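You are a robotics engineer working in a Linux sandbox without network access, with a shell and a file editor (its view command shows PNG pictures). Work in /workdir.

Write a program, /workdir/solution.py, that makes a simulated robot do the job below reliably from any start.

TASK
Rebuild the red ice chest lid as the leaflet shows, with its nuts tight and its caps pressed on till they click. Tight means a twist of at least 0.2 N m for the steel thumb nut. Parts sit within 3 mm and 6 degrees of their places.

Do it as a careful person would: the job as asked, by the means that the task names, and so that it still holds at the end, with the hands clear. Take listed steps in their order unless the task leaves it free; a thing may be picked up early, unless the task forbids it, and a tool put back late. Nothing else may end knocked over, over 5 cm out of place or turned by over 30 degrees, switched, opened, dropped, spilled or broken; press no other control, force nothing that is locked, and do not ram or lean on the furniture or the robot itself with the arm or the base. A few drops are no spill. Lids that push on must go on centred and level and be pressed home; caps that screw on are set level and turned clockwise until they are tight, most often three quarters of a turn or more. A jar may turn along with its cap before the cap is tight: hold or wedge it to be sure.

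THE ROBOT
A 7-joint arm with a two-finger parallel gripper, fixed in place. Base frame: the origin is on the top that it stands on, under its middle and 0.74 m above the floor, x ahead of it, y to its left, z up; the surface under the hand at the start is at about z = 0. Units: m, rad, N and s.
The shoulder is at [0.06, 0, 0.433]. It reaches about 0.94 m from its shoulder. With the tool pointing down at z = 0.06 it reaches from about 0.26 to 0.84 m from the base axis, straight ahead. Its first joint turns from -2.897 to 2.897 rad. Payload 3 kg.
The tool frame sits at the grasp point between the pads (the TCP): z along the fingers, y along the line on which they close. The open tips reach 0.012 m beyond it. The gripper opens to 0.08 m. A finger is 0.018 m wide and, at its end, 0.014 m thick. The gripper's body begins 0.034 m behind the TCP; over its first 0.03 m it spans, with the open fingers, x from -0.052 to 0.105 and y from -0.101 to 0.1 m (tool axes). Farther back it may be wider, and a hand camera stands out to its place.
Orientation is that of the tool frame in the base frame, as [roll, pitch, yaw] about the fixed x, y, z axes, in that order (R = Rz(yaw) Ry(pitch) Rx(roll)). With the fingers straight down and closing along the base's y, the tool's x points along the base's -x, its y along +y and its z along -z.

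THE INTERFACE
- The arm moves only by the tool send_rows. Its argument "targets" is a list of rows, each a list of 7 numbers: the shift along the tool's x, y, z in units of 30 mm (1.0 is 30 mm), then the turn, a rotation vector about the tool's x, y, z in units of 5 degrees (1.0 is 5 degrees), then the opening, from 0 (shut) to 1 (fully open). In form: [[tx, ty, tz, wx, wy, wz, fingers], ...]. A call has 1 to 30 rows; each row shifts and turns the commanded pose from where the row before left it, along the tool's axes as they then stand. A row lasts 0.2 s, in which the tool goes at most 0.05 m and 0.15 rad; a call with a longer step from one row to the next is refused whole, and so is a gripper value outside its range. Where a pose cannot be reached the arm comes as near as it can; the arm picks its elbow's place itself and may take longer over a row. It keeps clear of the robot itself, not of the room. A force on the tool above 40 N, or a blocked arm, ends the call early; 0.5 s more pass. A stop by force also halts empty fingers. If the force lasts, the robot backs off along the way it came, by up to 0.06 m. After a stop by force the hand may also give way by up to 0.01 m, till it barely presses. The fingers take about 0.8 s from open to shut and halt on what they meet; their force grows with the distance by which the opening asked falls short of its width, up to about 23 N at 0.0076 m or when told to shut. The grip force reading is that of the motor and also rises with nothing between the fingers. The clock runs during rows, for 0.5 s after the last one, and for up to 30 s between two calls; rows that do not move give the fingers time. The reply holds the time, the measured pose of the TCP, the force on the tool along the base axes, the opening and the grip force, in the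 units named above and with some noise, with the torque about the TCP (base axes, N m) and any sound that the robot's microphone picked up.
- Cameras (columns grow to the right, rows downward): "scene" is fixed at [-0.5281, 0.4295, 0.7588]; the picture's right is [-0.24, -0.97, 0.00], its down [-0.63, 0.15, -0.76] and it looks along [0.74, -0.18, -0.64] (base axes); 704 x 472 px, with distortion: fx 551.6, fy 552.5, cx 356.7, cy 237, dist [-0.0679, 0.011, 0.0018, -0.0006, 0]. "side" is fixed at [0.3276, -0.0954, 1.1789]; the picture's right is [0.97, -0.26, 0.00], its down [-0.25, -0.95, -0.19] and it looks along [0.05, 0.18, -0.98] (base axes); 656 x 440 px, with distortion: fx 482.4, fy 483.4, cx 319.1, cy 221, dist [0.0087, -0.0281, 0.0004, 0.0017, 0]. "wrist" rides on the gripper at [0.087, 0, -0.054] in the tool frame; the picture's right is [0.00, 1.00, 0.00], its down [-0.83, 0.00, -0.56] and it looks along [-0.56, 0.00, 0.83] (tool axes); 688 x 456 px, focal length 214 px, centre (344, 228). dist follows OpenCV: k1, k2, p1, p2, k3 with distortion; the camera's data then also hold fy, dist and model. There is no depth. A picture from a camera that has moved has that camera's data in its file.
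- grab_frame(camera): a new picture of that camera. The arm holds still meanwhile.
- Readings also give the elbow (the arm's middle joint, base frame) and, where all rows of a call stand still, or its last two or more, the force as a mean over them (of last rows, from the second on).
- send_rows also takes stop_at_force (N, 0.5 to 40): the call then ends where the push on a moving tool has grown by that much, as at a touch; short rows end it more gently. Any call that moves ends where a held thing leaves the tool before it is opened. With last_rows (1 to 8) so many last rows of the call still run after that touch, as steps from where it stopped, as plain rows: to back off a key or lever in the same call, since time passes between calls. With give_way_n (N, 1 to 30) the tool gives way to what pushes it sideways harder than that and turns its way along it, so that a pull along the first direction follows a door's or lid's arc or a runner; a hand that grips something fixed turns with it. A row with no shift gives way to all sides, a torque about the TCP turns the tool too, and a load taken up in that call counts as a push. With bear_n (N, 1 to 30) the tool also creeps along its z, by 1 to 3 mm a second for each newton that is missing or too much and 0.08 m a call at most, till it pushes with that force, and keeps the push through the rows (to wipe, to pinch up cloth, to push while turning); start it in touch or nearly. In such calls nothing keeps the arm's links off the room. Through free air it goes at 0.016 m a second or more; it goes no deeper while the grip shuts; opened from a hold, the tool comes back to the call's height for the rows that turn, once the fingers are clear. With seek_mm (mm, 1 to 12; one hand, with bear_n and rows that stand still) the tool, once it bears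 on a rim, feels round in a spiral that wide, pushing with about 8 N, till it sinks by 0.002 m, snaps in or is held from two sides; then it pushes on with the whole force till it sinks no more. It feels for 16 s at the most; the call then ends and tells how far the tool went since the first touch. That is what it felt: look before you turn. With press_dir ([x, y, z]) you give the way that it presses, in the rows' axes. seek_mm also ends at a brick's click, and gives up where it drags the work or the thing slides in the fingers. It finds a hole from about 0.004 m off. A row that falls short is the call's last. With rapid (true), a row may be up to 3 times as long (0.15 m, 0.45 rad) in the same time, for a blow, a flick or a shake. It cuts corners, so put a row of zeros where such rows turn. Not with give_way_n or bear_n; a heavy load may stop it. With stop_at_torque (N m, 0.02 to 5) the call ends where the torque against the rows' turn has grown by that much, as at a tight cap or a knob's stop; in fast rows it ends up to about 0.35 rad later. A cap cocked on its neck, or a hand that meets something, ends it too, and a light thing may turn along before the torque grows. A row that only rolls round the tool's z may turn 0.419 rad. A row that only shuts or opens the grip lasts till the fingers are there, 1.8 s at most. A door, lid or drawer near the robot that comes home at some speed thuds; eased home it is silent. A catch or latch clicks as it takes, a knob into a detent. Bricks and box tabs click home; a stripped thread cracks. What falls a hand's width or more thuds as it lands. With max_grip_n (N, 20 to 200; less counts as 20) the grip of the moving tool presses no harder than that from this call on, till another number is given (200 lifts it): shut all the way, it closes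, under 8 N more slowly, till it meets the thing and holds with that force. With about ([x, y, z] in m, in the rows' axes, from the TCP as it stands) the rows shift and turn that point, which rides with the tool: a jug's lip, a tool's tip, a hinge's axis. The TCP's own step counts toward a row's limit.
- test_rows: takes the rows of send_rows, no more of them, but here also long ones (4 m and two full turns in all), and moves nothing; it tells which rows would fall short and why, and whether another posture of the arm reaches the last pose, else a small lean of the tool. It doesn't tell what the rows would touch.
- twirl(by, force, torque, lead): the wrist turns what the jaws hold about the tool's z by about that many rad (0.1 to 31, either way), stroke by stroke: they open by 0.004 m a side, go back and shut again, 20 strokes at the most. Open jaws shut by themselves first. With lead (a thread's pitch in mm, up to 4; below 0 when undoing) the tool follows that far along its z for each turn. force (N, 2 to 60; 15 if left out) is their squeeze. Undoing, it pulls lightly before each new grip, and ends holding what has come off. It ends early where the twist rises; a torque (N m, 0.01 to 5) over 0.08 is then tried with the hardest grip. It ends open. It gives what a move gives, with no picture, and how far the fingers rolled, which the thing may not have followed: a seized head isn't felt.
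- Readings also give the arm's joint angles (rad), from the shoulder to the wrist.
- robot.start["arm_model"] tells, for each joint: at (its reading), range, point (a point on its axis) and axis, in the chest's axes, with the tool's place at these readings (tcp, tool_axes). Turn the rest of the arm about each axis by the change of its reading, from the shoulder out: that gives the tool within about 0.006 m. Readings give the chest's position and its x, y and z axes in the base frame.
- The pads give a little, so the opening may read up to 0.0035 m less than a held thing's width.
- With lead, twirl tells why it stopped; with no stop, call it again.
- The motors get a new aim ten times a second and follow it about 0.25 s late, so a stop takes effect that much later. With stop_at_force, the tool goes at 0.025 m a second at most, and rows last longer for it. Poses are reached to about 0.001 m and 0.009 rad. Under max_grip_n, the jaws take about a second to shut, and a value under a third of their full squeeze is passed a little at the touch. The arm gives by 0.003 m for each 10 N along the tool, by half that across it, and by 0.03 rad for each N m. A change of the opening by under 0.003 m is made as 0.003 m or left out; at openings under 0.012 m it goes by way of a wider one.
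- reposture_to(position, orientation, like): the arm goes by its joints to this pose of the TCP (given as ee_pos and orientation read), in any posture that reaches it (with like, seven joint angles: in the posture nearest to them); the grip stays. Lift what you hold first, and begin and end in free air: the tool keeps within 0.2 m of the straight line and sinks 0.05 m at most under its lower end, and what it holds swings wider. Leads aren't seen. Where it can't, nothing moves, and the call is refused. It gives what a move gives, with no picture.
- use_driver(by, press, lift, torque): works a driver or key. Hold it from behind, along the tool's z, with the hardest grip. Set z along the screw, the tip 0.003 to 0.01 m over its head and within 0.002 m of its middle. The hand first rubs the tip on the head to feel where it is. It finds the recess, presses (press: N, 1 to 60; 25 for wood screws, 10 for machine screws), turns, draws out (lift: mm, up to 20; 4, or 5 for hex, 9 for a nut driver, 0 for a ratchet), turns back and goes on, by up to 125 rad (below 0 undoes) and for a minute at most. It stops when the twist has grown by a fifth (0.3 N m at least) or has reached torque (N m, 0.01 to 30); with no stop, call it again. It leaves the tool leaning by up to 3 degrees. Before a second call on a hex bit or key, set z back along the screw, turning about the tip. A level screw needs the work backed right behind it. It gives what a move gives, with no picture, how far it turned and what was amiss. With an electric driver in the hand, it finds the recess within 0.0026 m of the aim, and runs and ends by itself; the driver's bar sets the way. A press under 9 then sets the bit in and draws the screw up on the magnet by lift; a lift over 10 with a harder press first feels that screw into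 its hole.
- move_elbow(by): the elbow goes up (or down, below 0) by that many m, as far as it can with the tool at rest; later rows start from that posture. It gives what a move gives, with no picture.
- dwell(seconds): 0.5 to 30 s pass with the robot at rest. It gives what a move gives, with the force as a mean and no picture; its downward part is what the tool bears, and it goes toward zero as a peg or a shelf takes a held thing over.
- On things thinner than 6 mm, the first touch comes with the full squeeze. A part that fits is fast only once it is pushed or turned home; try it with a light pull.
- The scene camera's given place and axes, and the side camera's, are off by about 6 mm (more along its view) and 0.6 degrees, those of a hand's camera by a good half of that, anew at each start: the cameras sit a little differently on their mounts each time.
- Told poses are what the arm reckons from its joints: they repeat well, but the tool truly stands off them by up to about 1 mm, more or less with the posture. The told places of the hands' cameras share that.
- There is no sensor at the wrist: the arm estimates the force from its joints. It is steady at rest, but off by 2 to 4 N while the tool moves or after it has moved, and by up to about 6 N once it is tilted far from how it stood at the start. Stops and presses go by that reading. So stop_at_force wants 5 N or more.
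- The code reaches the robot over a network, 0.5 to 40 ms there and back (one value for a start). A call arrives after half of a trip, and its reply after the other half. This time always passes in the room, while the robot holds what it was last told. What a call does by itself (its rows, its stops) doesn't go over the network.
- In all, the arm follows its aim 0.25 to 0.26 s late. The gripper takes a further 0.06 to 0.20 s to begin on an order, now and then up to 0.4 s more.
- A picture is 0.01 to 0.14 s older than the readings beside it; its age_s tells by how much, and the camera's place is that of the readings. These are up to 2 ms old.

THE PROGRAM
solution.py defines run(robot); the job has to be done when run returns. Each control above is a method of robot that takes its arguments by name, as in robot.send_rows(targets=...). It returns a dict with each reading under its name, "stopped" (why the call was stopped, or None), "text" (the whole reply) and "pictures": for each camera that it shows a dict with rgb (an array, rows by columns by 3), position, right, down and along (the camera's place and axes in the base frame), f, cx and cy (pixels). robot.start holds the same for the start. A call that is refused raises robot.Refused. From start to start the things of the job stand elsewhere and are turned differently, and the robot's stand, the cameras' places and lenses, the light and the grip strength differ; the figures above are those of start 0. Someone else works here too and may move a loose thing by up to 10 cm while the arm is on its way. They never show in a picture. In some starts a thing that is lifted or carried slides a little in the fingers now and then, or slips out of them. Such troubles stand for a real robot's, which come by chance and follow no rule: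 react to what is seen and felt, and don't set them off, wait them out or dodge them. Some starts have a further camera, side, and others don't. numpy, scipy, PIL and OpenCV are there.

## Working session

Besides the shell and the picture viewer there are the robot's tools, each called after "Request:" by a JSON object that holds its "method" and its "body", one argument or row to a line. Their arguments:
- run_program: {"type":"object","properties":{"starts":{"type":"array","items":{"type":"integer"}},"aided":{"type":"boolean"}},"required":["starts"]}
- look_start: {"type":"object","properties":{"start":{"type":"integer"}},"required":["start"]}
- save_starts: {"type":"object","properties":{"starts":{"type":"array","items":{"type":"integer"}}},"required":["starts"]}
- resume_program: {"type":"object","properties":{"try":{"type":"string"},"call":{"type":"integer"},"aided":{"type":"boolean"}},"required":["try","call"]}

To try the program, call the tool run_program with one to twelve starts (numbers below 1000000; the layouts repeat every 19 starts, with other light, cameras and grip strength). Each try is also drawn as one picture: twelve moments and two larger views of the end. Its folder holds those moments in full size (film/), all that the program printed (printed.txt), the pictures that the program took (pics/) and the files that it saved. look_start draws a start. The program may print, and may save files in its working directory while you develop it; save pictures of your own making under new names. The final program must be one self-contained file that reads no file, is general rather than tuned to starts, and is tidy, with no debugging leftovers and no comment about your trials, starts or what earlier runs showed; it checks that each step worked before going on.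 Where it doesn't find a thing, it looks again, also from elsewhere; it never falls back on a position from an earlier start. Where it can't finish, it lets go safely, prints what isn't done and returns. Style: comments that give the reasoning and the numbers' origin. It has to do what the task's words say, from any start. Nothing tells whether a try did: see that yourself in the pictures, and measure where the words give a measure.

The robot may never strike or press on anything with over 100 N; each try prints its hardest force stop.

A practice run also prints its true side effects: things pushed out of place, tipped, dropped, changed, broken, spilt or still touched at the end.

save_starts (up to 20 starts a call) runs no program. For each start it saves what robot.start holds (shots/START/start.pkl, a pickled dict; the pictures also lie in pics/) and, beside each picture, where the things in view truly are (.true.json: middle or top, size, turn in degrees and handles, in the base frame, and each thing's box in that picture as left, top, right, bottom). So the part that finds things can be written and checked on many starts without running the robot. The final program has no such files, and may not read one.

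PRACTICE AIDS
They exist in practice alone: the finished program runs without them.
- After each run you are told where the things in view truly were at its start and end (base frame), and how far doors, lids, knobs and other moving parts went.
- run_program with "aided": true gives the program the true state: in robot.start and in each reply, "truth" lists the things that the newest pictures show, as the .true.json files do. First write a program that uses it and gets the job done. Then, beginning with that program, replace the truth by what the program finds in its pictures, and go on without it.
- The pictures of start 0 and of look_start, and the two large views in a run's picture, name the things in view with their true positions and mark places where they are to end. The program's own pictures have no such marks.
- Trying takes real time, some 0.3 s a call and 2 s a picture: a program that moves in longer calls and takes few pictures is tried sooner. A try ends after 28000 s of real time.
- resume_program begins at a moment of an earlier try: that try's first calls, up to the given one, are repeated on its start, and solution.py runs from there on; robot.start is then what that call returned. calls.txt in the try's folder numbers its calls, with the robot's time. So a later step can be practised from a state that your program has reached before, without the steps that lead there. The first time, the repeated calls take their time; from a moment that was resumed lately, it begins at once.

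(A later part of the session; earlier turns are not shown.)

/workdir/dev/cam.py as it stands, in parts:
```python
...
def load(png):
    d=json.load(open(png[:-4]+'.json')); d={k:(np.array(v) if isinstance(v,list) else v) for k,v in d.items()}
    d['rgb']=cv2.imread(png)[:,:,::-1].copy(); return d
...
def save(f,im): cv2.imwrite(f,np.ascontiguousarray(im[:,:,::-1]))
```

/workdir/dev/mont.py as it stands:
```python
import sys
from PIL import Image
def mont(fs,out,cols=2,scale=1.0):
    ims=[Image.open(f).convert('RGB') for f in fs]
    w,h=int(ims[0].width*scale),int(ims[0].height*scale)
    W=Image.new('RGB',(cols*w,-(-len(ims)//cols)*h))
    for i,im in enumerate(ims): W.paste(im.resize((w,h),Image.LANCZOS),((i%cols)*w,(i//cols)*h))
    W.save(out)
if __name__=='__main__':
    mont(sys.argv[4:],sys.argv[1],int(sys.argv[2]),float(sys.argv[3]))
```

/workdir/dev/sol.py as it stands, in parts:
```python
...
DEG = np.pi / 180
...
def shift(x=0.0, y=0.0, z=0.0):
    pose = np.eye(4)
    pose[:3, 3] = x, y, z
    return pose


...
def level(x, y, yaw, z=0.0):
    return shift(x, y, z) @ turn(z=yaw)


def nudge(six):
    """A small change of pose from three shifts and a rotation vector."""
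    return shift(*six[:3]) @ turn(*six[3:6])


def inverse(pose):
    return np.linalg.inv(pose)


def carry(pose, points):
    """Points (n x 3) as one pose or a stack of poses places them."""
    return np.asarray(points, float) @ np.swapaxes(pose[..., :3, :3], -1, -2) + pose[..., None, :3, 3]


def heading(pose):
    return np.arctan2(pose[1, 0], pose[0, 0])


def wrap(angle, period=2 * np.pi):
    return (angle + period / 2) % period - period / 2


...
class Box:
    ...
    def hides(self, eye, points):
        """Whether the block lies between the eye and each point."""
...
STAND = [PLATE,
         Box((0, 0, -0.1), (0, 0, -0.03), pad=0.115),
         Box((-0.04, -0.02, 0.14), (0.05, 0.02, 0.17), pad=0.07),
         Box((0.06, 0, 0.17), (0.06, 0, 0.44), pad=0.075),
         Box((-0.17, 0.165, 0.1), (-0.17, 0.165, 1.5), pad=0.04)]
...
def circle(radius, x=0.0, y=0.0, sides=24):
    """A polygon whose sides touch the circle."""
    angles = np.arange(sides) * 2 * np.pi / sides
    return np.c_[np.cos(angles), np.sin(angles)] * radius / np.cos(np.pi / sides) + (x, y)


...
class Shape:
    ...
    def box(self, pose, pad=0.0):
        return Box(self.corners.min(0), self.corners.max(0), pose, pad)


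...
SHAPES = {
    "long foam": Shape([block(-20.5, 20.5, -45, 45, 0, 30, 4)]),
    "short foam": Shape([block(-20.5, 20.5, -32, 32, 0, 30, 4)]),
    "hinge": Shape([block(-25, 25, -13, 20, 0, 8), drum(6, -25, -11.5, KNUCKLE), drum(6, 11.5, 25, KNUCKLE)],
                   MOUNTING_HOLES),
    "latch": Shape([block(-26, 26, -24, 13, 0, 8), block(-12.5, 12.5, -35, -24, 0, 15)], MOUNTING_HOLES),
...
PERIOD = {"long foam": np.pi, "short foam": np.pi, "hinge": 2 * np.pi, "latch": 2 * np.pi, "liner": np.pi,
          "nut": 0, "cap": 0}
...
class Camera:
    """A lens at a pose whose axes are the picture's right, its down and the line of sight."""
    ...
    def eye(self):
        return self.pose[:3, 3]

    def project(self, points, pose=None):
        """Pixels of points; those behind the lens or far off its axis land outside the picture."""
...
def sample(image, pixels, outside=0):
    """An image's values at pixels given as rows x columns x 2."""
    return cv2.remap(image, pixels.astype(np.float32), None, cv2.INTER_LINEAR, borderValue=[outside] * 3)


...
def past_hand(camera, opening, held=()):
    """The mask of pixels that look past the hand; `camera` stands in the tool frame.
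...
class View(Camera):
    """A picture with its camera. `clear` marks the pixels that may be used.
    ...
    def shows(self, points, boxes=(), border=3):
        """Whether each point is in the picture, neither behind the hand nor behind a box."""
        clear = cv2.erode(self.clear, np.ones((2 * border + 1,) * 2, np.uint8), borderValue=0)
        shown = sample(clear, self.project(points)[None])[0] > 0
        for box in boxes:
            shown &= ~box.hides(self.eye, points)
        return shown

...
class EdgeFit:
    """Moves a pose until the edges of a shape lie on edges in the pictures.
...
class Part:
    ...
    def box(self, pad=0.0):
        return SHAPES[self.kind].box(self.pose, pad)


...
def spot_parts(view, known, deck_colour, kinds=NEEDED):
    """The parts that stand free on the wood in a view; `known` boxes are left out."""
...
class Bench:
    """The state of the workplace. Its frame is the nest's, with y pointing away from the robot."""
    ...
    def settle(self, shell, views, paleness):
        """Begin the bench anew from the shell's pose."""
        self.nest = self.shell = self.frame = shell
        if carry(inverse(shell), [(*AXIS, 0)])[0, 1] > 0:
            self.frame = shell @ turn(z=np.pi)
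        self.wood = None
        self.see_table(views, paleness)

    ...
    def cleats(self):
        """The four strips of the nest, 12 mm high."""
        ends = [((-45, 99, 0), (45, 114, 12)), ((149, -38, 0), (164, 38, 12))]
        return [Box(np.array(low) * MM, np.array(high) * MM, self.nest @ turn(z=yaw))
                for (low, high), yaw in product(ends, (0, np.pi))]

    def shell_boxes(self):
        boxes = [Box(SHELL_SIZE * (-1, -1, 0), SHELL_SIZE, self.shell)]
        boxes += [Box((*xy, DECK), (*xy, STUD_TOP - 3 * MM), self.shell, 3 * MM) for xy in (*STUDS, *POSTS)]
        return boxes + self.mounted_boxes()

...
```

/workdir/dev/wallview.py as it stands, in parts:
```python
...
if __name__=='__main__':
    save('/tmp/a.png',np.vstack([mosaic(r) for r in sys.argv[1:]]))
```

Request:
{"method": "run_program", "body": {
  "starts": [19,20,21,22,24,25,26,27],
  "aided": true
}}

```text
start 19: the program ran to its end; ended at 58 s after 36 calls; force stops 0; side effects: none; picture: runs/010_start19/film.png
truly, at the start (base frame, m): long foam block middle [0.357, 0.441, 0.015], turned 79.0 degrees; short foam block middle [0.08, 0.428, 0.015], turned 89.0 degrees; short foam block middle [0.541, 0.406, 0.015], turned -114.0 degrees; long foam block middle [0.184, 0.431, 0.015], turned 80.0 degrees; lid liner middle [-0.087, 0.325, 0.016], turned 77.0 degrees; hinge leaf middle [0.406, 0.232, 0.006], turned 51.0 degrees; hinge leaf middle [0.615, 0.242, 0.006], turned -177.0 degrees; latch catch middle [0.648, 0.434, 0.008], turned 145.0 degrees; steel thumb nut middle [0.475, 0.162, 0.009], turned -116.0 degrees; steel thumb nut middle [0.362, -0.013, 0.009], turned 170.0 degrees; steel thumb nut middle [0.321, 0.13, 0.009], turned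 109.0 degrees; press cap middle [0.59, 0.133, 0.009], turned -41.0 degrees; press cap middle [0.488, 0.491, 0.009], turned -64.0 degrees; press cap middle [0.479, 0.336, 0.009], turned 142.0 degrees; press cap middle [0.222, 0.059, 0.009], turned -100.0 degrees; lid shell middle [0.21, 0.26, 0.022], turned 0.0 degrees
truly, at the end (base frame, m): long foam block middle [0.357, 0.441, 0.015], turned 79.0 degrees; short foam block middle [0.08, 0.428, 0.015], turned 89.0 degrees; short foam block middle [0.541, 0.406, 0.015], turned -114.0 degrees; long foam block middle [0.184, 0.431, 0.015], turned 80.0 degrees; lid liner middle [-0.087, 0.325, 0.016], turned 77.0 degrees; hinge leaf middle [0.406, 0.232, 0.006], turned 51.0 degrees; hinge leaf middle [0.615, 0.242, 0.006], turned -177.0 degrees; latch catch middle [0.648, 0.434, 0.008], turned 145.0 degrees; steel thumb nut middle [0.475, 0.162, 0.009], turned -116.0 degrees; steel thumb nut middle [0.362, -0.013, 0.009], turned 170.0 degrees; steel thumb nut middle [0.321, 0.13, 0.009], turned 109.0 degrees; press cap middle [0.59, 0.133, 0.009], turned -41.0 degrees; press cap middle [0.488, 0.491, 0.009], turned -64.0 degrees; press cap middle [0.479, 0.336, 0.009], turned 142.0 degrees; press cap middle [0.222, 0.059, 0.009], turned -100.0 degrees; cracked corner middle [-0.268, 0.294, 0.039], turned 0.0 degrees
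shell [0.21  0.259] 0.020667809655893186 [0.173 0.02 ] mount [-3.503 -0.22  -0.558] [ 0.222 -0.152 -0.067] [139.629 121.5   100.316] 5 5.525936852999999
[ 0.605 -0.38   0.45 ]
[ 0.615 -0.38   0.45 ] 9 27 8.309089194 57.6

start 20: the program ran to its end; ended at 53 s after 29 calls; force stops 0; side effects: none; picture: runs/010_start20/film.png
truly, at the start (base frame, m): long foam block middle [0.297, -0.432, 0.015], turned 104.0 degrees; short foam block middle [0.562, -0.426, 0.015], turned 52.0 degrees; short foam block middle [0.089, -0.339, 0.015], turned 168.0 degrees; long foam block middle [0.44, -0.455, 0.015], turned -100.0 degrees; lid liner middle [0.665, -0.207, 0.016], turned -82.0 degrees; hinge leaf middle [0.168, -0.351, 0.006], turned -118.0 degrees; hinge leaf middle [0.202, -0.432, 0.006], turned -23.0 degrees; latch catch middle [0.123, -0.461, 0.008], turned 94.0 degrees; steel thumb nut middle [0.024, -0.517, 0.009], turned -73.0 degrees; steel thumb nut middle [0.153, -0.176, 0.009], turned 125.0 degrees; steel thumb nut middle [0.172, -0.065, 0.009], turned 107.0 degrees; press cap middle [0.239, -0.001, 0.009], turned -6.0 degrees; press cap middle [0.238, -0.115, 0.009], turned -51.0 degrees; press cap middle [0.139, -0.251, 0.009], turned -85.0 degrees; press cap middle [-0.037, -0.28, 0.009], turned -124.0 degrees; lid leaflet middle [0.384, -0.598, 0.133], turned 180.0 degrees
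truly, at the end (base frame, m): long foam block middle [0.297, -0.432, 0.015], turned 104.0 degrees; short foam block middle [0.562, -0.426, 0.015], turned 52.0 degrees; short foam block middle [0.089, -0.339, 0.015], turned 168.0 degrees; long foam block middle [0.44, -0.455, 0.015], turned -100.0 degrees; lid liner middle [0.665, -0.207, 0.016], turned -82.0 degrees; hinge leaf middle [0.168, -0.351, 0.006], turned -118.0 degrees; hinge leaf middle [0.202, -0.432, 0.006], turned -23.0 degrees; latch catch middle [0.123, -0.461, 0.008], turned 94.0 degrees; steel thumb nut middle [0.024, -0.517, 0.009], turned -73.0 degrees; steel thumb nut middle [0.153, -0.176, 0.009], turned 125.0 degrees; steel thumb nut middle [0.172, -0.065, 0.009], turned 107.0 degrees; press cap middle [0.239, -0.001, 0.009], turned -6.0 degrees; press cap middle [0.238, -0.115, 0.009], turned -51.0 degrees; press cap middle [0.139, -0.251, 0.009], turned -85.0 degrees; press cap middle [-0.037, -0.28, 0.009], turned -124.0 degrees; lid shell middle [0.39, -0.26, 0.022], turned 180.0 degrees
shell [ 0.391 -0.26 ] -179.91971316549487 [0.017 0.186] mount [ 2.116 -1.986  2.106] [ 0.153  0.027 -0.348] [208.891 171.672 135.   ] 5 4.745322189
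[ 0.65  -0.385  0.435]
[ 0.65  -0.385  0.435] 9 29 7.303592998000001 52.6

start 21: the program ran to its end; ended at 54 s after 30 calls; force stops 0; side effects: none; picture: runs/010_start21/film.png
truly, at the start (base frame, m): long foam block middle [0.608, -0.007, 0.015], turned 45.0 degrees; short foam block middle [0.433, 0.163, 0.015], turned 77.0 degrees; short foam block middle [0.721, -0.149, 0.015], turned 100.0 degrees; long foam block middle [0.532, 0.089, 0.015], turned 68.0 degrees; lid liner middle [0.289, 0.189, 0.016], turned 46.0 degrees; hinge leaf middle [0.687, -0.307, 0.006], turned -47.0 degrees; hinge leaf middle [0.89, -0.026, 0.006], turned 145.0 degrees; latch catch middle [0.649, -0.215, 0.008], turned -1.0 degrees; steel thumb nut middle [0.539, -0.269, 0.009], turned 46.0 degrees; steel thumb nut middle [0.595, -0.167, 0.009], turned 129.0 degrees; steel thumb nut middle [0.674, -0.059, 0.009], turned -19.0 degrees; press cap middle [0.448, -0.31, 0.009], turned -110.0 degrees; press cap middle [0.48, -0.462, 0.009], turned -103.0 degrees; press cap middle [0.74, -0.346, 0.009], turned 51.0 degrees; press cap middle [0.427, -0.248, 0.009], turned -48.0 degrees; lid shell middle [0.438, -0.071, 0.022], turned -45.0 degrees
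truly, at the end (base frame, m): long foam block middle [0.608, -0.007, 0.015], turned 45.0 degrees; short foam block middle [0.433, 0.163, 0.015], turned 77.0 degrees; short foam block middle [0.721, -0.149, 0.015], turned 100.0 degrees; long foam block middle [0.532, 0.089, 0.015], turned 68.0 degrees; lid liner middle [0.289, 0.189, 0.016], turned 46.0 degrees; hinge leaf middle [0.687, -0.307, 0.006], turned -47.0 degrees; hinge leaf middle [0.89, -0.026, 0.006], turned 145.0 degrees; latch catch middle [0.649, -0.215, 0.008], turned -1.0 degrees; steel thumb nut middle [0.539, -0.269, 0.009], turned 46.0 degrees; steel thumb nut middle [0.595, -0.167, 0.009], turned 129.0 degrees; steel thumb nut middle [0.674, -0.059, 0.009], turned -19.0 degrees; press cap middle [0.448, -0.31, 0.009], turned -110.0 degrees; press cap middle [0.48, -0.462, 0.009], turned -103.0 degrees; press cap middle [0.74, -0.346, 0.009], turned 51.0 degrees; press cap middle [0.427, -0.248, 0.009], turned -48.0 degrees; lid shell middle [0.438, -0.071, 0.022], turned -45.0 degrees
shell [ 0.438 -0.07 ] -45.07155878872434 [0.015 0.21 ] mount [ 1.725 -1.718 -0.029] [-0.17   0.418 -0.034] [135.031 127.547 107.562] 5 4.874591817
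[ 0.6   -0.375  0.42 ]
[ 0.615 -0.375  0.43 ] 7 19 6.8372712799999995 53.5

start 22: the program ran to its end; ended at 135 s after 68 calls; force stops 1, the hardest at 40 N; side effects: none; picture: runs/010_start22/film.png
truly, at the start (base frame, m): long foam block middle [0.361, 0.505, 0.015], turned 166.0 degrees; short foam block middle [-0.207, 0.418, 0.015], turned 98.0 degrees; short foam block middle [0.158, 0.445, 0.015], turned -108.0 degrees; long foam block middle [0.051, 0.436, 0.015], turned -43.0 degrees; lid liner middle [-0.283, 0.201, 0.016], turned 84.0 degrees; hinge leaf middle [0.333, 0.248, 0.006], turned 52.0 degrees; hinge leaf middle [0.46, 0.208, 0.006], turned 23.0 degrees; latch catch middle [0.247, 0.262, 0.008], turned -131.0 degrees; steel thumb nut middle [0.222, 0.079, 0.009], turned -166.0 degrees; steel thumb nut middle [0.316, 0.394, 0.009], turned 149.0 degrees; steel thumb nut middle [0.253, 0.35, 0.009], turned 161.0 degrees; press cap middle [0.187, 0.358, 0.009], turned 121.0 degrees; press cap middle [0.355, 0.163, 0.009], turned -69.0 degrees; press cap middle [0.278, 0.479, 0.009], turned -4.0 degrees; press cap middle [0.305, 0.072, 0.009], turned 111.0 degrees
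truly, at the end (base frame, m): long foam block middle [0.361, 0.505, 0.015], turned 166.0 degrees; short foam block middle [-0.207, 0.418, 0.015], turned 98.0 degrees; short foam block middle [0.158, 0.445, 0.015], turned -108.0 degrees; long foam block middle [0.051, 0.436, 0.015], turned -43.0 degrees; lid liner middle [-0.283, 0.201, 0.016], turned 84.0 degrees; hinge leaf middle [0.333, 0.248, 0.006], turned 52.0 degrees; hinge leaf middle [0.46, 0.208, 0.006], turned 23.0 degrees; latch catch middle [0.247, 0.262, 0.008], turned -131.0 degrees; steel thumb nut middle [0.222, 0.079, 0.009], turned -166.0 degrees; steel thumb nut middle [0.316, 0.394, 0.009], turned 149.0 degrees; steel thumb nut middle [0.253, 0.35, 0.009], turned 161.0 degrees; press cap middle [0.187, 0.358, 0.009], turned 121.0 degrees; press cap middle [0.355, 0.163, 0.009], turned -69.0 degrees; press cap middle [0.278, 0.479, 0.009], turned -4.0 degrees; press cap middle [0.305, 0.072, 0.009], turned 111.0 degrees
shell [0.01 0.26] 0.008990007340835075 [0.152 0.026] mount [-2.773  2.183 -8.68 ] [0.115 0.138 0.34 ] [152.461 134.308 108.85 ] 13 21.336259276
[ 0.625 -0.4    0.43 ]
[ 0.625 -0.405  0.43 ] 9 28 25.342573997000002 134.6

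start 24: the program ran to its end; ended at 83 s after 48 calls; force stops 0; side effects: none; picture: runs/010_start24/film.png
truly, at the start (base frame, m): long foam block middle [0.378, 0.252, 0.015], turned 41.0 degrees; short foam block middle [0.196, 0.422, 0.015], turned 154.0 degrees; short foam block middle [0.313, -0.003, 0.015], turned 152.0 degrees; long foam block middle [0.266, 0.307, 0.015], turned 58.0 degrees; lid liner middle [-0.011, 0.311, 0.016], turned 48.0 degrees; hinge leaf middle [0.286, -0.091, 0.006], turned 49.0 degrees; hinge leaf middle [0.432, -0.172, 0.006], turned 73.0 degrees; latch catch middle [0.437, 0.13, 0.008], turned -36.0 degrees; steel thumb nut middle [0.436, -0.024, 0.009], turned -161.0 degrees; steel thumb nut middle [0.373, 0.092, 0.009], turned 54.0 degrees; steel thumb nut middle [0.171, -0.055, 0.009], turned -87.0 degrees; press cap middle [0.38, -0.032, 0.009], turned -51.0 degrees; press cap middle [0.565, 0.075, 0.009], turned 4.0 degrees; press cap middle [0.393, -0.092, 0.009], turned 7.0 degrees; press cap middle [0.48, 0.073, 0.009], turned 147.0 degrees; lid leaflet middle [0.425, 0.411, 0.133], turned -45.0 degrees
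truly, at the end (base frame, m): long foam block middle [0.378, 0.252, 0.015], turned 41.0 degrees; short foam block middle [0.196, 0.422, 0.015], turned 154.0 degrees; short foam block middle [0.313, -0.003, 0.015], turned 152.0 degrees; long foam block middle [0.266, 0.307, 0.015], turned 58.0 degrees; lid liner middle [-0.011, 0.311, 0.016], turned 48.0 degrees; hinge leaf middle [0.286, -0.091, 0.006], turned 49.0 degrees; hinge leaf middle [0.432, -0.172, 0.006], turned 73.0 degrees; latch catch middle [0.437, 0.13, 0.008], turned -36.0 degrees; steel thumb nut middle [0.436, -0.024, 0.009], turned -161.0 degrees; steel thumb nut middle [0.373, 0.092, 0.009], turned 54.0 degrees; steel thumb nut middle [0.171, -0.055, 0.009], turned -87.0 degrees; press cap middle [0.38, -0.032, 0.009], turned -51.0 degrees; press cap middle [0.565, 0.075, 0.009], turned 4.0 degrees; press cap middle [0.393, -0.092, 0.009], turned 7.0 degrees; press cap middle [0.48, 0.073, 0.009], turned 147.0 degrees
shell [0.192 0.176] -44.895815146685884 [0.016 0.162] mount [-2.642  1.24   6.534] [-0.05   0.071 -0.293] [121.625 106.488  84.656] 5 5.005584132
[ 0.605 -0.365  0.415]
[ 0.615 -0.375  0.43 ] 11 23 11.236195695000001 83.0

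start 25: the program ran to its end; ended at 61 s after 37 calls; force stops 0; side effects: none; picture: runs/010_start25/film.png
truly, at the start (base frame, m): long foam block middle [0.415, 0.007, 0.015], turned -2.0 degrees; short foam block middle [0.408, 0.234, 0.015], turned 1.0 degrees; short foam block middle [0.422, -0.101, 0.015], turned -2.0 degrees; long foam block middle [0.415, 0.127, 0.015], turned -3.0 degrees; lid liner middle [0.25, 0.371, 0.016], turned -15.0 degrees; hinge leaf middle [0.447, -0.268, 0.006], turned 66.0 degrees; hinge leaf middle [0.319, -0.208, 0.006], turned 71.0 degrees; latch catch middle [0.568, -0.25, 0.008], turned 177.0 degrees; steel thumb nut middle [0.193, -0.12, 0.009], turned -8.0 degrees; steel thumb nut middle [0.139, -0.279, 0.009], turned -56.0 degrees; steel thumb nut middle [0.491, -0.097, 0.009], turned 72.0 degrees; press cap middle [0.23, -0.235, 0.009], turned 125.0 degrees; press cap middle [0.309, -0.135, 0.009], turned 72.0 degrees; press cap middle [0.266, -0.118, 0.009], turned -98.0 degrees; press cap middle [0.355, -0.098, 0.009], turned 134.0 degrees; lid leaflet middle [0.576, 0.157, 0.133], turned -87.0 degrees
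truly, at the end (base frame, m): long foam block middle [0.415, 0.007, 0.015], turned -2.0 degrees; short foam block middle [0.408, 0.234, 0.015], turned 1.0 degrees; short foam block middle [0.422, -0.101, 0.015], turned -2.0 degrees; long foam block middle [0.415, 0.127, 0.015], turned -3.0 degrees; lid liner middle [0.25, 0.371, 0.016], turned -15.0 degrees; hinge leaf middle [0.447, -0.268, 0.006], turned 66.0 degrees; hinge leaf middle [0.319, -0.208, 0.006], turned 71.0 degrees; latch catch middle [0.568, -0.25, 0.008], turned 177.0 degrees; steel thumb nut middle [0.193, -0.12, 0.009], turned -8.0 degrees; steel thumb nut middle [0.139, -0.279, 0.009], turned -56.0 degrees; steel thumb nut middle [0.491, -0.097, 0.009], turned 72.0 degrees; press cap middle [0.23, -0.235, 0.009], turned 125.0 degrees; press cap middle [0.309, -0.135, 0.009], turned 72.0 degrees; press cap middle [0.266, -0.118, 0.009], turned -98.0 degrees; press cap middle [0.355, -0.098, 0.009], turned 134.0 degrees
shell [0.261 0.09 ] -89.8650983594587 [0.014 0.128] mount [1.508 1.493 2.747] [-0.216  0.296 -0.331] [145.016 122.32   97.759] 5 4.851407599
[ 0.615 -0.385  0.425]
[ 0.615 -0.385  0.43 ] 9 20 7.452038074000001 61.3

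start 26: the program ran to its end; ended at 78 s after 47 calls; force stops 0; side effects: none; picture: runs/010_start26/film.png
truly, at the start (base frame, m): long foam block middle [0.429, -0.098, 0.015], turned -88.0 degrees; short foam block middle [0.43, 0.183, 0.015], turned 94.0 degrees; short foam block middle [0.417, -0.174, 0.015], turned 147.0 degrees; long foam block middle [0.422, 0.036, 0.015], turned -103.0 degrees; lid liner middle [0.223, 0.264, 0.016], turned -10.0 degrees; hinge leaf middle [0.169, -0.215, 0.006], turned 123.0 degrees; hinge leaf middle [0.311, -0.405, 0.006], turned -64.0 degrees; latch catch middle [0.521, -0.285, 0.008], turned -37.0 degrees; steel thumb nut middle [0.192, -0.42, 0.009], turned 42.0 degrees; steel thumb nut middle [0.186, -0.337, 0.009], turned 124.0 degrees; steel thumb nut middle [0.386, -0.379, 0.009], turned 69.0 degrees; press cap middle [0.251, -0.19, 0.009], turned 177.0 degrees; press cap middle [0.206, -0.278, 0.009], turned -97.0 degrees; press cap middle [0.286, -0.327, 0.009], turned -63.0 degrees; press cap middle [-0.011, -0.143, 0.009], turned -1.0 degrees; lid shell middle [0.26, -0.01, 0.022], turned -90.0 degrees
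truly, at the end (base frame, m): long foam block middle [0.429, -0.098, 0.015], turned -88.0 degrees; short foam block middle [0.43, 0.183, 0.015], turned 94.0 degrees; short foam block middle [0.417, -0.174, 0.015], turned 147.0 degrees; long foam block middle [0.422, 0.036, 0.015], turned -103.0 degrees; lid liner middle [0.223, 0.264, 0.016], turned -10.0 degrees; hinge leaf middle [0.169, -0.215, 0.006], turned 123.0 degrees; hinge leaf middle [0.311, -0.405, 0.006], turned -64.0 degrees; latch catch middle [0.521, -0.285, 0.008], turned -37.0 degrees; steel thumb nut middle [0.192, -0.42, 0.009], turned 42.0 degrees; steel thumb nut middle [0.186, -0.337, 0.009], turned 124.0 degrees; steel thumb nut middle [0.386, -0.379, 0.009], turned 69.0 degrees; press cap middle [0.251, -0.19, 0.009], turned 177.0 degrees; press cap middle [0.206, -0.278, 0.009], turned -97.0 degrees; press cap middle [0.286, -0.327, 0.009], turned -63.0 degrees; press cap middle [-0.011, -0.143, 0.009], turned -1.0 degrees; lid leaflet middle [0.592, -0.01, 0.133], turned -90.0 degrees
shell [ 0.26 -0.01] -90.0392736065817 [0.019 0.211] mount [-1.314  1.989 -3.076] [-0.37   0.007  0.065] [163.994 141.938 112.102] 5 5.272396704999999
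[ 0.6   -0.38   0.415]
[ 0.615 -0.385  0.43 ] 8 22 9.108080732 78.1

start 27: the program ran to its end; ended at 59 s after 34 calls; force stops 0; side effects: none; picture: runs/010_start27/film.png
truly, at the start (base frame, m): long foam block middle [0.594, -0.006, 0.015], turned 60.0 degrees; short foam block middle [0.415, 0.194, 0.015], turned -28.0 degrees; short foam block middle [0.62, -0.106, 0.015], turned 133.0 degrees; long foam block middle [0.532, 0.092, 0.015], turned 28.0 degrees; lid liner middle [0.235, 0.197, 0.016], turned 49.0 degrees; hinge leaf middle [0.761, -0.117, 0.006], turned -124.0 degrees; hinge leaf middle [0.301, -0.206, 0.006], turned 69.0 degrees; latch catch middle [0.688, -0.142, 0.008], turned -47.0 degrees; steel thumb nut middle [0.817, -0.06, 0.009], turned -1.0 degrees; steel thumb nut middle [0.577, -0.275, 0.009], turned -18.0 degrees; steel thumb nut middle [0.753, -0.268, 0.009], turned -151.0 degrees; press cap middle [0.57, -0.187, 0.009], turned 149.0 degrees; press cap middle [0.61, -0.345, 0.009], turned -75.0 degrees; press cap middle [0.771, -0.042, 0.009], turned 51.0 degrees; press cap middle [0.539, -0.305, 0.009], turned 179.0 degrees; lid shell middle [0.403, -0.035, 0.022], turned -45.0 degrees
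truly, at the end (base frame, m): long foam block middle [0.594, -0.006, 0.015], turned 60.0 degrees; short foam block middle [0.415, 0.194, 0.015], turned -28.0 degrees; short foam block middle [0.62, -0.106, 0.015], turned 133.0 degrees; long foam block middle [0.532, 0.092, 0.015], turned 28.0 degrees; lid liner middle [0.235, 0.197, 0.016], turned 49.0 degrees; hinge leaf middle [0.761, -0.117, 0.006], turned -124.0 degrees; hinge leaf middle [0.301, -0.206, 0.006], turned 69.0 degrees; latch catch middle [0.688, -0.142, 0.008], turned -47.0 degrees; steel thumb nut middle [0.817, -0.06, 0.009], turned -1.0 degrees; steel thumb nut middle [0.577, -0.275, 0.009], turned -18.0 degrees; steel thumb nut middle [0.753, -0.268, 0.009], turned -151.0 degrees; press cap middle [0.57, -0.187, 0.009], turned 149.0 degrees; press cap middle [0.61, -0.345, 0.009], turned -75.0 degrees; press cap middle [0.771, -0.042, 0.009], turned 51.0 degrees; press cap middle [0.539, -0.305, 0.009], turned 179.0 degrees
shell [ 0.403 -0.036] -45.35091073888763 [0.011 0.136] mount [ 1.736  2.321 -8.967] [0.018 0.11  0.109] [153.85 134.32 107.32] 5 5.057000835
[ 0.61  -0.375  0.42 ]
[ 0.615 -0.375  0.43 ] 8 24 7.1895328890000005 58.7
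```

```bash
cd /workdir; grep -n -E "STOP|REFUSED" runs/010_start*/log.txt | cut -c1-420; head -14 runs/010_start22/log.txt | cut -c1-200; ls runs/010_start22/pics/*png | head -8; P=runs/010_start22/pics; python3 dev/mont.py /tmp/m.png 3 0.6 $P/000_scene.png $P/000_side.png $(ls $P/*wrist.png | head -4)
```

```text
runs/010_start22/log.txt:5:5 reposture_to {'position': [0.401, 0.336, 0.338], 'like': [0.778, -0.076, 0.0, 2.42, -0.0, 0.797, -2.887], 'orientation': [3.142, 0.0, 0.524]} -> [0.543, 0.0113, 0.3397] F [-2.0, -2.4, 2.3] T [0.15, -0.34, -0.31] op 0.08 0.0 q [-0.01, -0.08, 0.03, 2.42, 0.0, 0.77, -3.12] STOP the force on the tool passed its limit at 40 N (the readings are from after the stop); the commanded pose is now th
runs/010_start24/log.txt:8:8 reposture_to {'position': [0.177, 0.202, 0.183], 'like': [2.303, -0.516, -1.388, 2.997, -1.185, 0.903, -0.039], 'orientation': [-3.139, -0.345, -1.047]} REFUSED it found no way there; nothing moved
runs/010_start26/log.txt:44:44 reposture_to {'position': [0.229, -0.131, 0.222], 'like': [0.506, -1.111, -1.391, 2.997, -1.206, 1.472, -2.824], 'orientation': [3.142, 0.349, 0.0]} REFUSED it found no way there; nothing moved
runs/010_start26/log.txt:47:47 reposture_to {'position': [0.289, -0.063, 0.214], 'like': [-2.396, 0.454, 1.271, 2.95, -2.431, -0.136, -2.376], 'orientation': [3.142, -0.524, 0.524]} REFUSED it found no way there; nothing moved
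1 reposture_to {'position': [0.092, 0.313, 0.175], 'like': [1.029, 0.06, 0.373, 2.813, 0.481, 0.552, -2.708], 'orientation': [3.142, 0.349, 0.524]} -> [0.092, 0.3126, 0.1741] F [1.3, -1.4, -0.3] T [0.
2 grab_frame
3 reposture_to {'position': [0.545, 0.001, 0.338], 'like': [0.001, -0.06, -0.0, 2.401, -0.0, 0.8, -3.14], 'orientation': [3.142, 0.0, 0.0]} -> [0.5421, 0.0007, 0.3374] F [-10.1, 6.4, -2.0] T [-0.38, -
4 grab_frame
5 reposture_to {'position': [0.401, 0.336, 0.338], 'like': [0.778, -0.076, 0.0, 2.42, -0.0, 0.797, -2.887], 'orientation': [3.142, 0.0, 0.524]} -> [0.543, 0.0113, 0.3397] F [-2.0, -2.4, 2.3] T [0.15, 
6 reposture_to {'position': [0.352, 0.385, 0.338], 'like': [0.923, -0.064, 0.0, 2.406, -0.0, 0.8, -3.266], 'orientation': [3.142, 0.0, 1.047]} -> [0.3512, 0.3848, 0.3383] F [2.6, -2.0, -1.3] T [0.16, 
7 grab_frame
8 reposture_to {'position': [0.471, 0.01, 0.375], 'like': [-0.022, -0.341, 0.051, 2.589, 0.003, 0.892, -3.114], 'orientation': [3.127, -0.002, -0.004]} -> [0.4711, 0.01, 0.3752] F [2.5, 1.7, -0.4] T [
9 reposture_to {'position': [0.28, -0.258, 0.39], 'like': [-0.865, -0.616, -0.0, 2.767, -0.0, 0.991, -2.959], 'orientation': [3.142, 0.0, -1.047]} -> [0.2794, -0.258, 0.3903] F [1.0, -0.2, -0.3] T [-0
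10 grab_frame
11 reposture_to {'position': [0.407, -0.013, 0.319], 'like': [0.001, -0.394, -0.106, 2.782, 0.162, 0.849, -2.877], 'orientation': [-3.023, 0.143, -0.464]} -> [0.4065, -0.0131, 0.3193] F [1.8, 0.4, 2.1
12 reposture_to {'position': [0.31, 0.23, 0.246], 'like': [0.827, -0.167, -0.17, 2.795, 0.353, 0.709, -2.815], 'orientation': [-3.024, 0.281, 0.059]} -> [0.3103, 0.23, 0.2461] F [1.6, -1.7, 1.0] T [0.
13 reposture_to {'position': [0.092, 0.313, 0.175], 'like': [1.652, 0.06, -0.235, 2.807, 0.545, 0.57, -2.753], 'orientation': [3.142, 0.349, 0.524]} -> [0.0926, 0.3129, 0.1745] F [3.5, 0.4, 0.0] T [0.
14 grab_frame
runs/010_start22/pics/000_scene.png
runs/010_start22/pics/000_side.png
runs/010_start22/pics/000_wrist.png
runs/010_start22/pics/003_wrist.png
runs/010_start22/pics/005_wrist.png
runs/010_start22/pics/009_wrist.png
runs/010_start22/pics/012_wrist.png
runs/010_start22/pics/017_wrist.png
```

View /tmp/m.png

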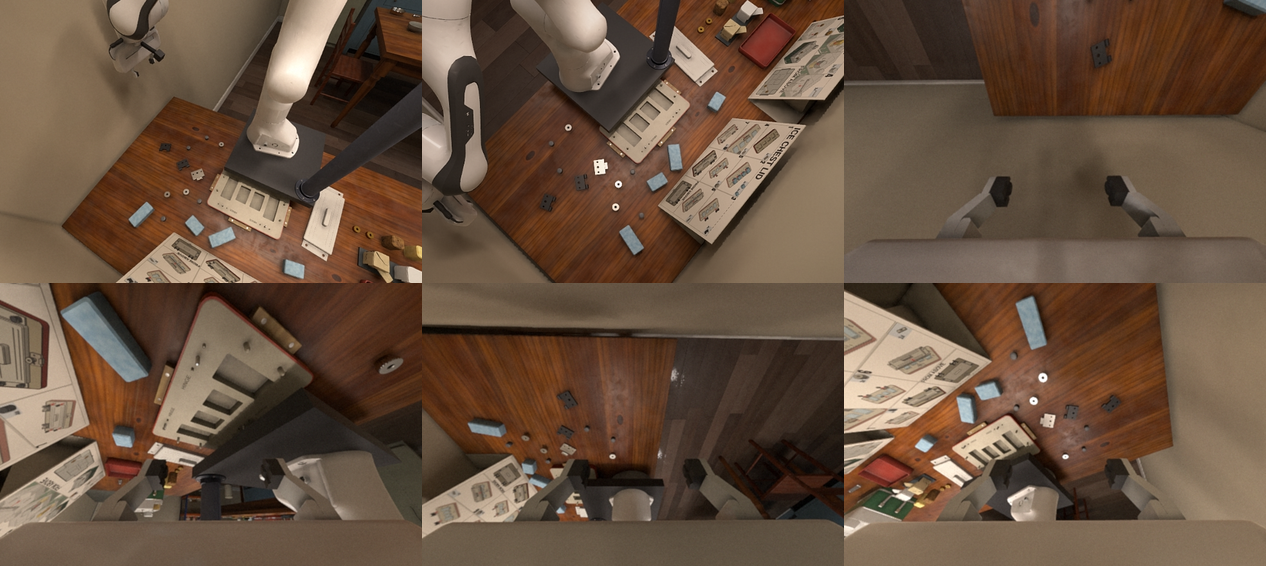

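```bash
cd /workdir; cat > dev/data.py <<'E'
import sys,pickle,glob,time; sys.path.insert(0,'/workdir/dev')
from sol import *
from cam import save,load
np.set_printoptions(suppress=True,precision=2,linewidth=170)
KIND={'long foam block':'long foam','short foam block':'short foam','lid liner':'liner','hinge leaf':'hinge','latch catch':'latch','steel thumb nut':'nut','press cap':'cap'}
def survey(run):
    d=pickle.load(open(run+'/survey.pkl','rb')); V=[]; T={}
    for p,tr,op,pose in d['log']:
        lens=Camera(p); lens.pose=d['lens']; V.append(View(p,d['mount'],past_hand(lens,op),0))
        for t in tr or []: T[(t['name'],tuple(np.round(t['centre'],2)))]=t
    d['views']=V; d['truth']=list(T.values())
    b=Bench(); b.settle(d['shell'],V,np.log(d['deck'][0]/d['deck'][1])); d['bench']=b
    return d
E
cat > dev/t_det.py <<'E'
from data import *
for run in sys.argv[1:]:
    d=survey(run); b=d['bench']; t=time.time()
    truth=[x for x in d['truth'] if x['name'] in KIND]
    hits={i:[] for i in range(len(truth))}; false=[]
    for k,v in enumerate(d['views']):
        for p in spot_parts(v,b.shell_boxes()[:1]+b.cleats(),d['deck']):
            c=p.box().frame[:3,3]; e=[np.hypot(*(c[:2]-x['centre'][:2])) for x in truth]; i=int(np.argmin(e))
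            if e[i]<0.012 and KIND[truth[i]['name']]==p.kind: hits[i].append((p.merit,e[i]*1e3,abs(wrap(heading(p.pose)-truth[i]['yaw']*DEG,PERIOD[p.kind] or 1e-9))/DEG,*p.colour))
            else: false.append((k,p.kind,round(p.merit,2),tuple(carry(inverse(b.frame),[c])[0,:2].round(2).tolist()),KIND[truth[i]['name']] if e[i]<0.03 else '',p.colour))
    print(run,len(truth),round(time.time()-t,1),'s', ' '.join(f"{KIND[truth[i]['name']][:3]}:{len(h)}/{max(h)[0]:.2f}/{max(h)[1]:.0f}/{max(h)[2]:.0f}" if h else 'MISS-'+truth[i]['name'] for i,h in hits.items()))
    inside=[f for f in false if -0.39<f[3][0]<0.61 and -0.37<f[3][1]<0.42 and not (f[3][1]>0.23 and f[3][0]<0.2)]
    print('   false',len(inside),[f[:5] for f in sorted(inside,key=lambda f:-f[2])[:4]])
E
python3 dev/t_det.py runs/008_start17 runs/010_start*
```

```text
runs/008_start17 15 1.9 s MISS-long foam block sho:3/0.92/1/1 sho:2/0.92/1/5 lon:2/0.95/2/1 lin:2/0.91/8/0 hin:6/0.91/2/1 hin:4/0.85/1/3 lat:6/0.93/2/2 nut:1/0.91/2/0 nut:1/0.91/2/0 nut:3/0.95/1/0 cap:5/0.84/4/0 cap:4/0.79/3/0 cap:2/0.90/1/0 cap:5/0.92/1/0
   false 7 [(0, 'hinge', np.float64(0.8), (-0.12, 0.17), 'short foam'), (8, 'hinge', np.float64(0.75), (-0.16, 0.17), 'short foam'), (10, 'cap', np.float64(0.75), (0.24, 0.28), 'nut'), (3, 'latch', np.float64(0.74), (0.06, -0.2), 'hinge')]
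runs/010_start19 15 2.1 s lon:3/0.97/1/1 sho:4/0.94/2/1 sho:4/0.95/1/4 lon:4/0.97/1/0 MISS-lid liner hin:6/0.90/1/1 hin:4/0.83/0/3 lat:4/0.90/2/5 nut:3/0.85/1/0 nut:3/0.94/3/0 nut:4/0.77/4/0 cap:6/0.91/1/0 cap:3/0.93/1/0 cap:3/0.83/0/0 cap:5/0.79/2/0
   false 9 [(7, 'cap', np.float64(0.83), (-0.36, 0.12), ''), (8, 'nut', np.float64(0.73), (0.02, -0.2), 'cap'), (3, 'latch', np.float64(0.7), (0.0, -0.14), ''), (3, 'nut', np.float64(0.69), (0.01, -0.2), 'cap')]
runs/010_start20 15 1.8 s lon:5/0.93/3/4 sho:1/0.96/0/2 sho:2/0.93/1/2 lon:1/0.82/7/0 lin:1/0.77/10/2 hin:4/0.84/1/2 hin:5/0.84/1/3 lat:1/0.82/3/4 nut:1/0.87/1/0 nut:2/0.97/1/0 nut:1/0.89/3/0 cap:4/0.84/1/0 cap:6/0.88/1/0 cap:8/0.86/1/0 cap:3/0.76/1/0
   false 14 [(5, 'short foam', np.float64(0.94), (-0.04, 0.19), 'long foam'), (0, 'liner', np.float64(0.83), (-0.28, -0.03), 'liner'), (13, 'cap', np.float64(0.8), (0.22, -0.19), 'nut'), (11, 'latch', np.float64(0.79), (-0.17, 0.16), 'short foam')]
runs/010_start21 15 1.6 s lon:2/0.93/0/5 sho:1/0.95/3/3 sho:2/0.94/4/0 lon:2/0.89/4/2 MISS-lid liner hin:1/0.87/1/3 MISS-hinge leaf lat:4/0.95/2/1 MISS-steel thumb nut nut:4/0.87/1/0 nut:1/0.71/3/0 cap:6/0.85/1/0 cap:5/0.84/2/0 cap:2/0.78/1/0 cap:7/0.88/2/0
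   false 12 [(1, 'latch', np.float64(0.85), (-0.03, 0.19), 'long foam'), (8, 'liner', np.float64(0.8), (-0.29, 0.06), 'liner'), (10, 'cap', np.float64(0.74), (0.21, -0.08), 'nut'), (6, 'liner', np.float64(0.73), (-0.28, 0.07), 'liner')]
runs/010_start22 15 2.4 s lon:2/0.93/2/4 sho:3/0.95/0/2 sho:3/0.96/1/2 MISS-long foam block MISS-lid liner hin:4/0.92/1/2 hin:7/0.88/0/3 lat:4/0.95/1/1 nut:2/0.83/4/0 nut:3/0.89/2/0 nut:3/0.94/2/0 cap:7/0.89/2/0 cap:5/0.83/1/0 cap:9/0.80/2/0 cap:2/0.86/2/0
   false 16 [(9, 'hinge', np.float64(0.82), (0.24, -0.0), 'latch'), (10, 'hinge', np.float64(0.82), (0.01, 0.17), 'long foam'), (8, 'hinge', np.float64(0.8), (0.24, -0.0), 'latch'), (1, 'nut', np.float64(0.75), (0.39, -0.22), '')]
runs/010_start24 15 2.4 s lon:1/0.95/1/1 sho:3/0.96/3/4 sho:4/0.96/1/2 lon:2/0.94/2/2 lin:1/0.93/3/2 hin:3/0.91/1/1 hin:6/0.92/2/3 lat:3/0.93/2/4 nut:7/0.93/3/0 nut:5/0.90/2/0 nut:4/0.85/3/0 cap:6/0.94/2/0 cap:4/0.92/2/0 cap:6/0.89/2/0 cap:4/0.88/2/0
   false 10 [(3, 'hinge', np.float64(0.83), (0.21, 0.15), 'latch'), (15, 'hinge', np.float64(0.82), (0.21, 0.15), 'latch'), (5, 'nut', np.float64(0.8), (0.33, -0.05), 'cap'), (4, 'latch', np.float64(0.78), (0.22, -0.03), 'short foam')]
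runs/010_start25 15 1.9 s lon:5/0.96/2/2 sho:2/0.97/1/1 sho:3/0.96/2/2 lon:2/0.95/2/3 lin:2/0.88/3/5 hin:4/0.85/1/4 hin:2/0.87/1/1 lat:2/0.95/1/3 nut:4/0.88/1/0 nut:3/0.87/3/0 nut:2/0.83/3/0 cap:3/0.86/2/0 cap:3/0.83/1/0 cap:4/0.89/2/0 cap:6/0.92/1/0
   false 14 [(0, 'liner', np.float64(0.86), (-0.28, 0.01), 'liner'), (6, 'latch', np.float64(0.82), (-0.05, 0.17), 'long foam'), (4, 'short foam', np.float64(0.81), (-0.05, 0.15), 'long foam'), (11, 'latch', np.float64(0.81), (-0.15, -0.16), '')]
runs/010_start26 15 2.5 s lon:1/0.93/2/2 sho:4/0.94/1/4 sho:1/0.87/3/3 lon:2/0.91/0/3 lin:1/0.91/2/0 hin:5/0.86/2/3 hin:5/0.83/1/6 lat:3/0.88/2/3 nut:2/0.94/2/0 nut:2/0.89/1/0 nut:2/0.92/0/0 cap:2/0.81/2/0 cap:4/0.83/2/0 cap:4/0.86/1/0 cap:2/0.74/1/0
   false 10 [(0, 'liner', np.float64(0.85), (-0.27, -0.01), 'liner'), (10, 'cap', np.float64(0.75), (0.37, 0.12), 'nut'), (4, 'latch', np.float64(0.72), (-0.19, 0.16), 'short foam'), (8, 'cap', np.float64(0.71), (0.33, -0.07), 'nut')]
runs/010_start27 15 2.5 s lon:3/0.97/2/0 sho:2/0.97/1/2 sho:5/0.95/2/3 lon:1/0.94/1/2 MISS-lid liner hin:2/0.88/1/4 hin:7/0.84/3/1 lat:2/0.90/2/3 nut:1/0.88/0/0 nut:2/0.74/3/0 nut:2/0.91/3/0 cap:8/0.87/2/0 cap:4/0.89/1/0 cap:2/0.79/2/0 cap:4/0.84/0/0
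   false 8 [(9, 'nut', np.float64(0.82), (-0.1, 0.11), ''), (5, 'nut', np.float64(0.78), (0.36, -0.07), 'cap'), (8, 'hinge', np.float64(0.78), (0.28, 0.13), 'latch'), (0, 'latch', np.float64(0.71), (-0.16, 0.16), 'short foam')]
```

```bash
cd /workdir; cat > dev/t_carve.py <<'E'
from data import *
ims=[]
for run in sys.argv[1:]:
    d=survey(run); b=d['bench']; pale=np.log(d['deck'][0]/d['deck'][1]); res=0.002
    X,Y=np.meshgrid(np.arange(-0.4,0.64,res),np.arange(0.44,-0.39,-res))
    G=carry(b.frame,np.stack([X,Y,X*0+0.005],-1))
    wood=np.zeros(X.shape); tot=np.zeros(X.shape); col=np.zeros(X.shape+(3,))
    for v in d['views']:
        px=v.project(G); r=np.linalg.norm(G-v.eye,axis=-1)
        w=sample(v.clear,px)*(v.eye[2]/r)**2/r**2*(r<0.55)
        for box in STAND[:2]: w=w*~box.hides(v.eye,G)
        wood+=w*np.clip((sample(v.redness,px)-pale-0.15)/0.2,0,1); tot+=w; col+=w[...,None]*sample(v.rgb,px)
    f=wood/(tot+1e-6); im=np.repeat((f*255)[...,None],3,-1); im[tot==0]=(0,0,160)
    m=(f<0.25)&(tot>0); im[m]=(255*(col[m]/tot[m][:,None]/255)**0.6)*(1,0.8,0.8)
    ims.append(im.astype(np.uint8))
save('/tmp/a.png',np.vstack([np.hstack(ims[i:i+3]) for i in range(0,len(ims),3)]))
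E
python3 dev/t_carve.py runs/010_start{19,20,21,22,26,27}
```

```text
(no output)
```

View /tmp/a.png

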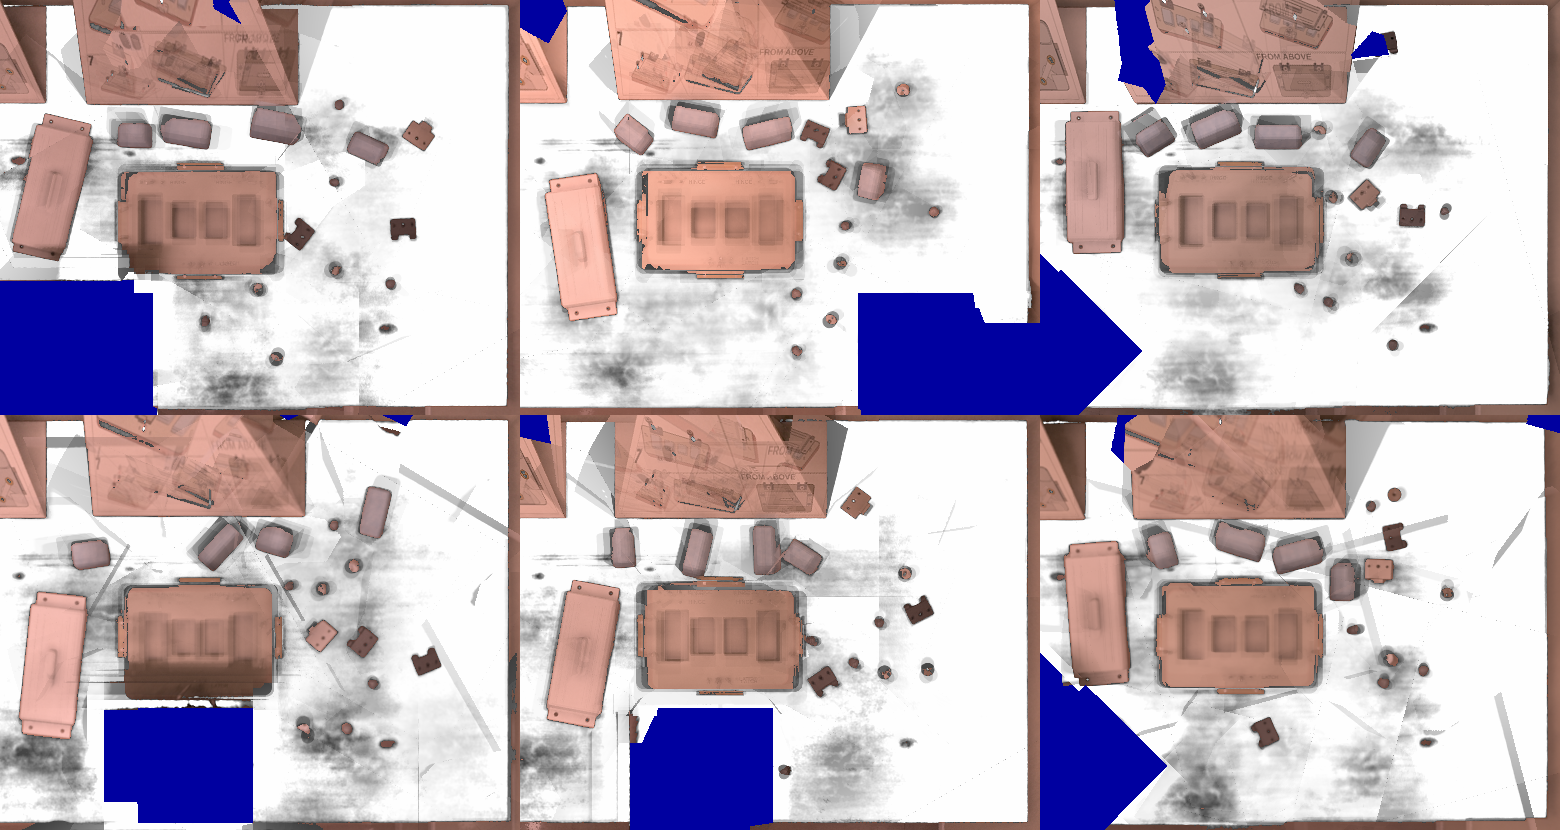

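```bash
cd /workdir; cat > dev/show.py <<'E'
from data import *
def overlay(view,shape,pose,size=60,zoom=5,draw=True,gamma=0.6):
    rows=shape.edges(carry(inverse(pose),[view.eye])[0]); px=view.project(carry(pose,rows[:,0]))
    c=np.rint((px.max(0)+px.min(0))/2).astype(int); o=c-size//2
    M=np.array([[zoom,0,-o[0]*zoom],[0,zoom,-o[1]*zoom]],float)
    im=cv2.warpAffine(view.rgb,M,(size*zoom,size*zoom),flags=cv2.INTER_CUBIC); im=(255*np.clip(im/min(255,np.percentile(im,99.5)),0,1)**gamma).astype(np.uint8)
    if draw:
        for p in (px-o)*zoom: cv2.circle(im,tuple(np.rint(p).astype(int)),1,(0,255,0),-1)
    return im
def part_edges(shape):
    def edges(view,pose):
        rows=shape.edges(carry(inverse(pose),[view.eye])[0]); return rows[view.shows(carry(pose,rows[:,0]))]
    return edges
E
cat > dev/t_close.py <<'E'
from show import *
k=np.load('/tmp/kk17.npy'); mount=nudge(k)
fs=sorted(glob.glob('runs/004_start17/pics/*wrist.png'))[10:]
init={'hinge':level(0.065,-0.368,-161*DEG)@shift(y=-0.009),'latch':level(0.306,-0.535,108*DEG)@shift(y=0.011),'nut':level(-0.011,-0.402,0),'cap':level(0.086,-0.302,0)}
rows=[]
for i,(kind,p0) in enumerate(init.items()):
    ims=[]
    for f in fs[3*i:3*i+3]:
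        v=View(load(f),mount); v.clear[285:]=0
        fit=EdgeFit([v],part_edges(SHAPES[kind]),p0,(0.004,0.004,0,0,0,0.15*bool(PERIOD[kind])))
        print(kind,fit.pose[:2,3]*1e3,round(heading(fit.pose)/DEG,2),round(fit.support,2),fit.count,fit.doubt*1e3)
        size=130 if PERIOD[kind] else 65
        ims.append(overlay(v,SHAPES[kind],fit.pose,size,390//size))
    rows.append(np.hstack(ims))
save('/tmp/a.png',np.vstack(rows))
E
cd /workdir; PYTHONPATH=dev python3 dev/t_close.py
```

```text
Traceback (most recent call last):
  File "/workdir/dev/t_close.py", line 1, in <module>
    from show import *
  File "/workdir/dev/show.py", line 1, in <module>
    from data import *
  File "/workdir/dev/data.py", line 2, in <module>
    from sol import *
  File "/workdir/dev/sol.py", line 6, in <module>
    import cv2
ModuleNotFoundError: No module named 'cv2'
```

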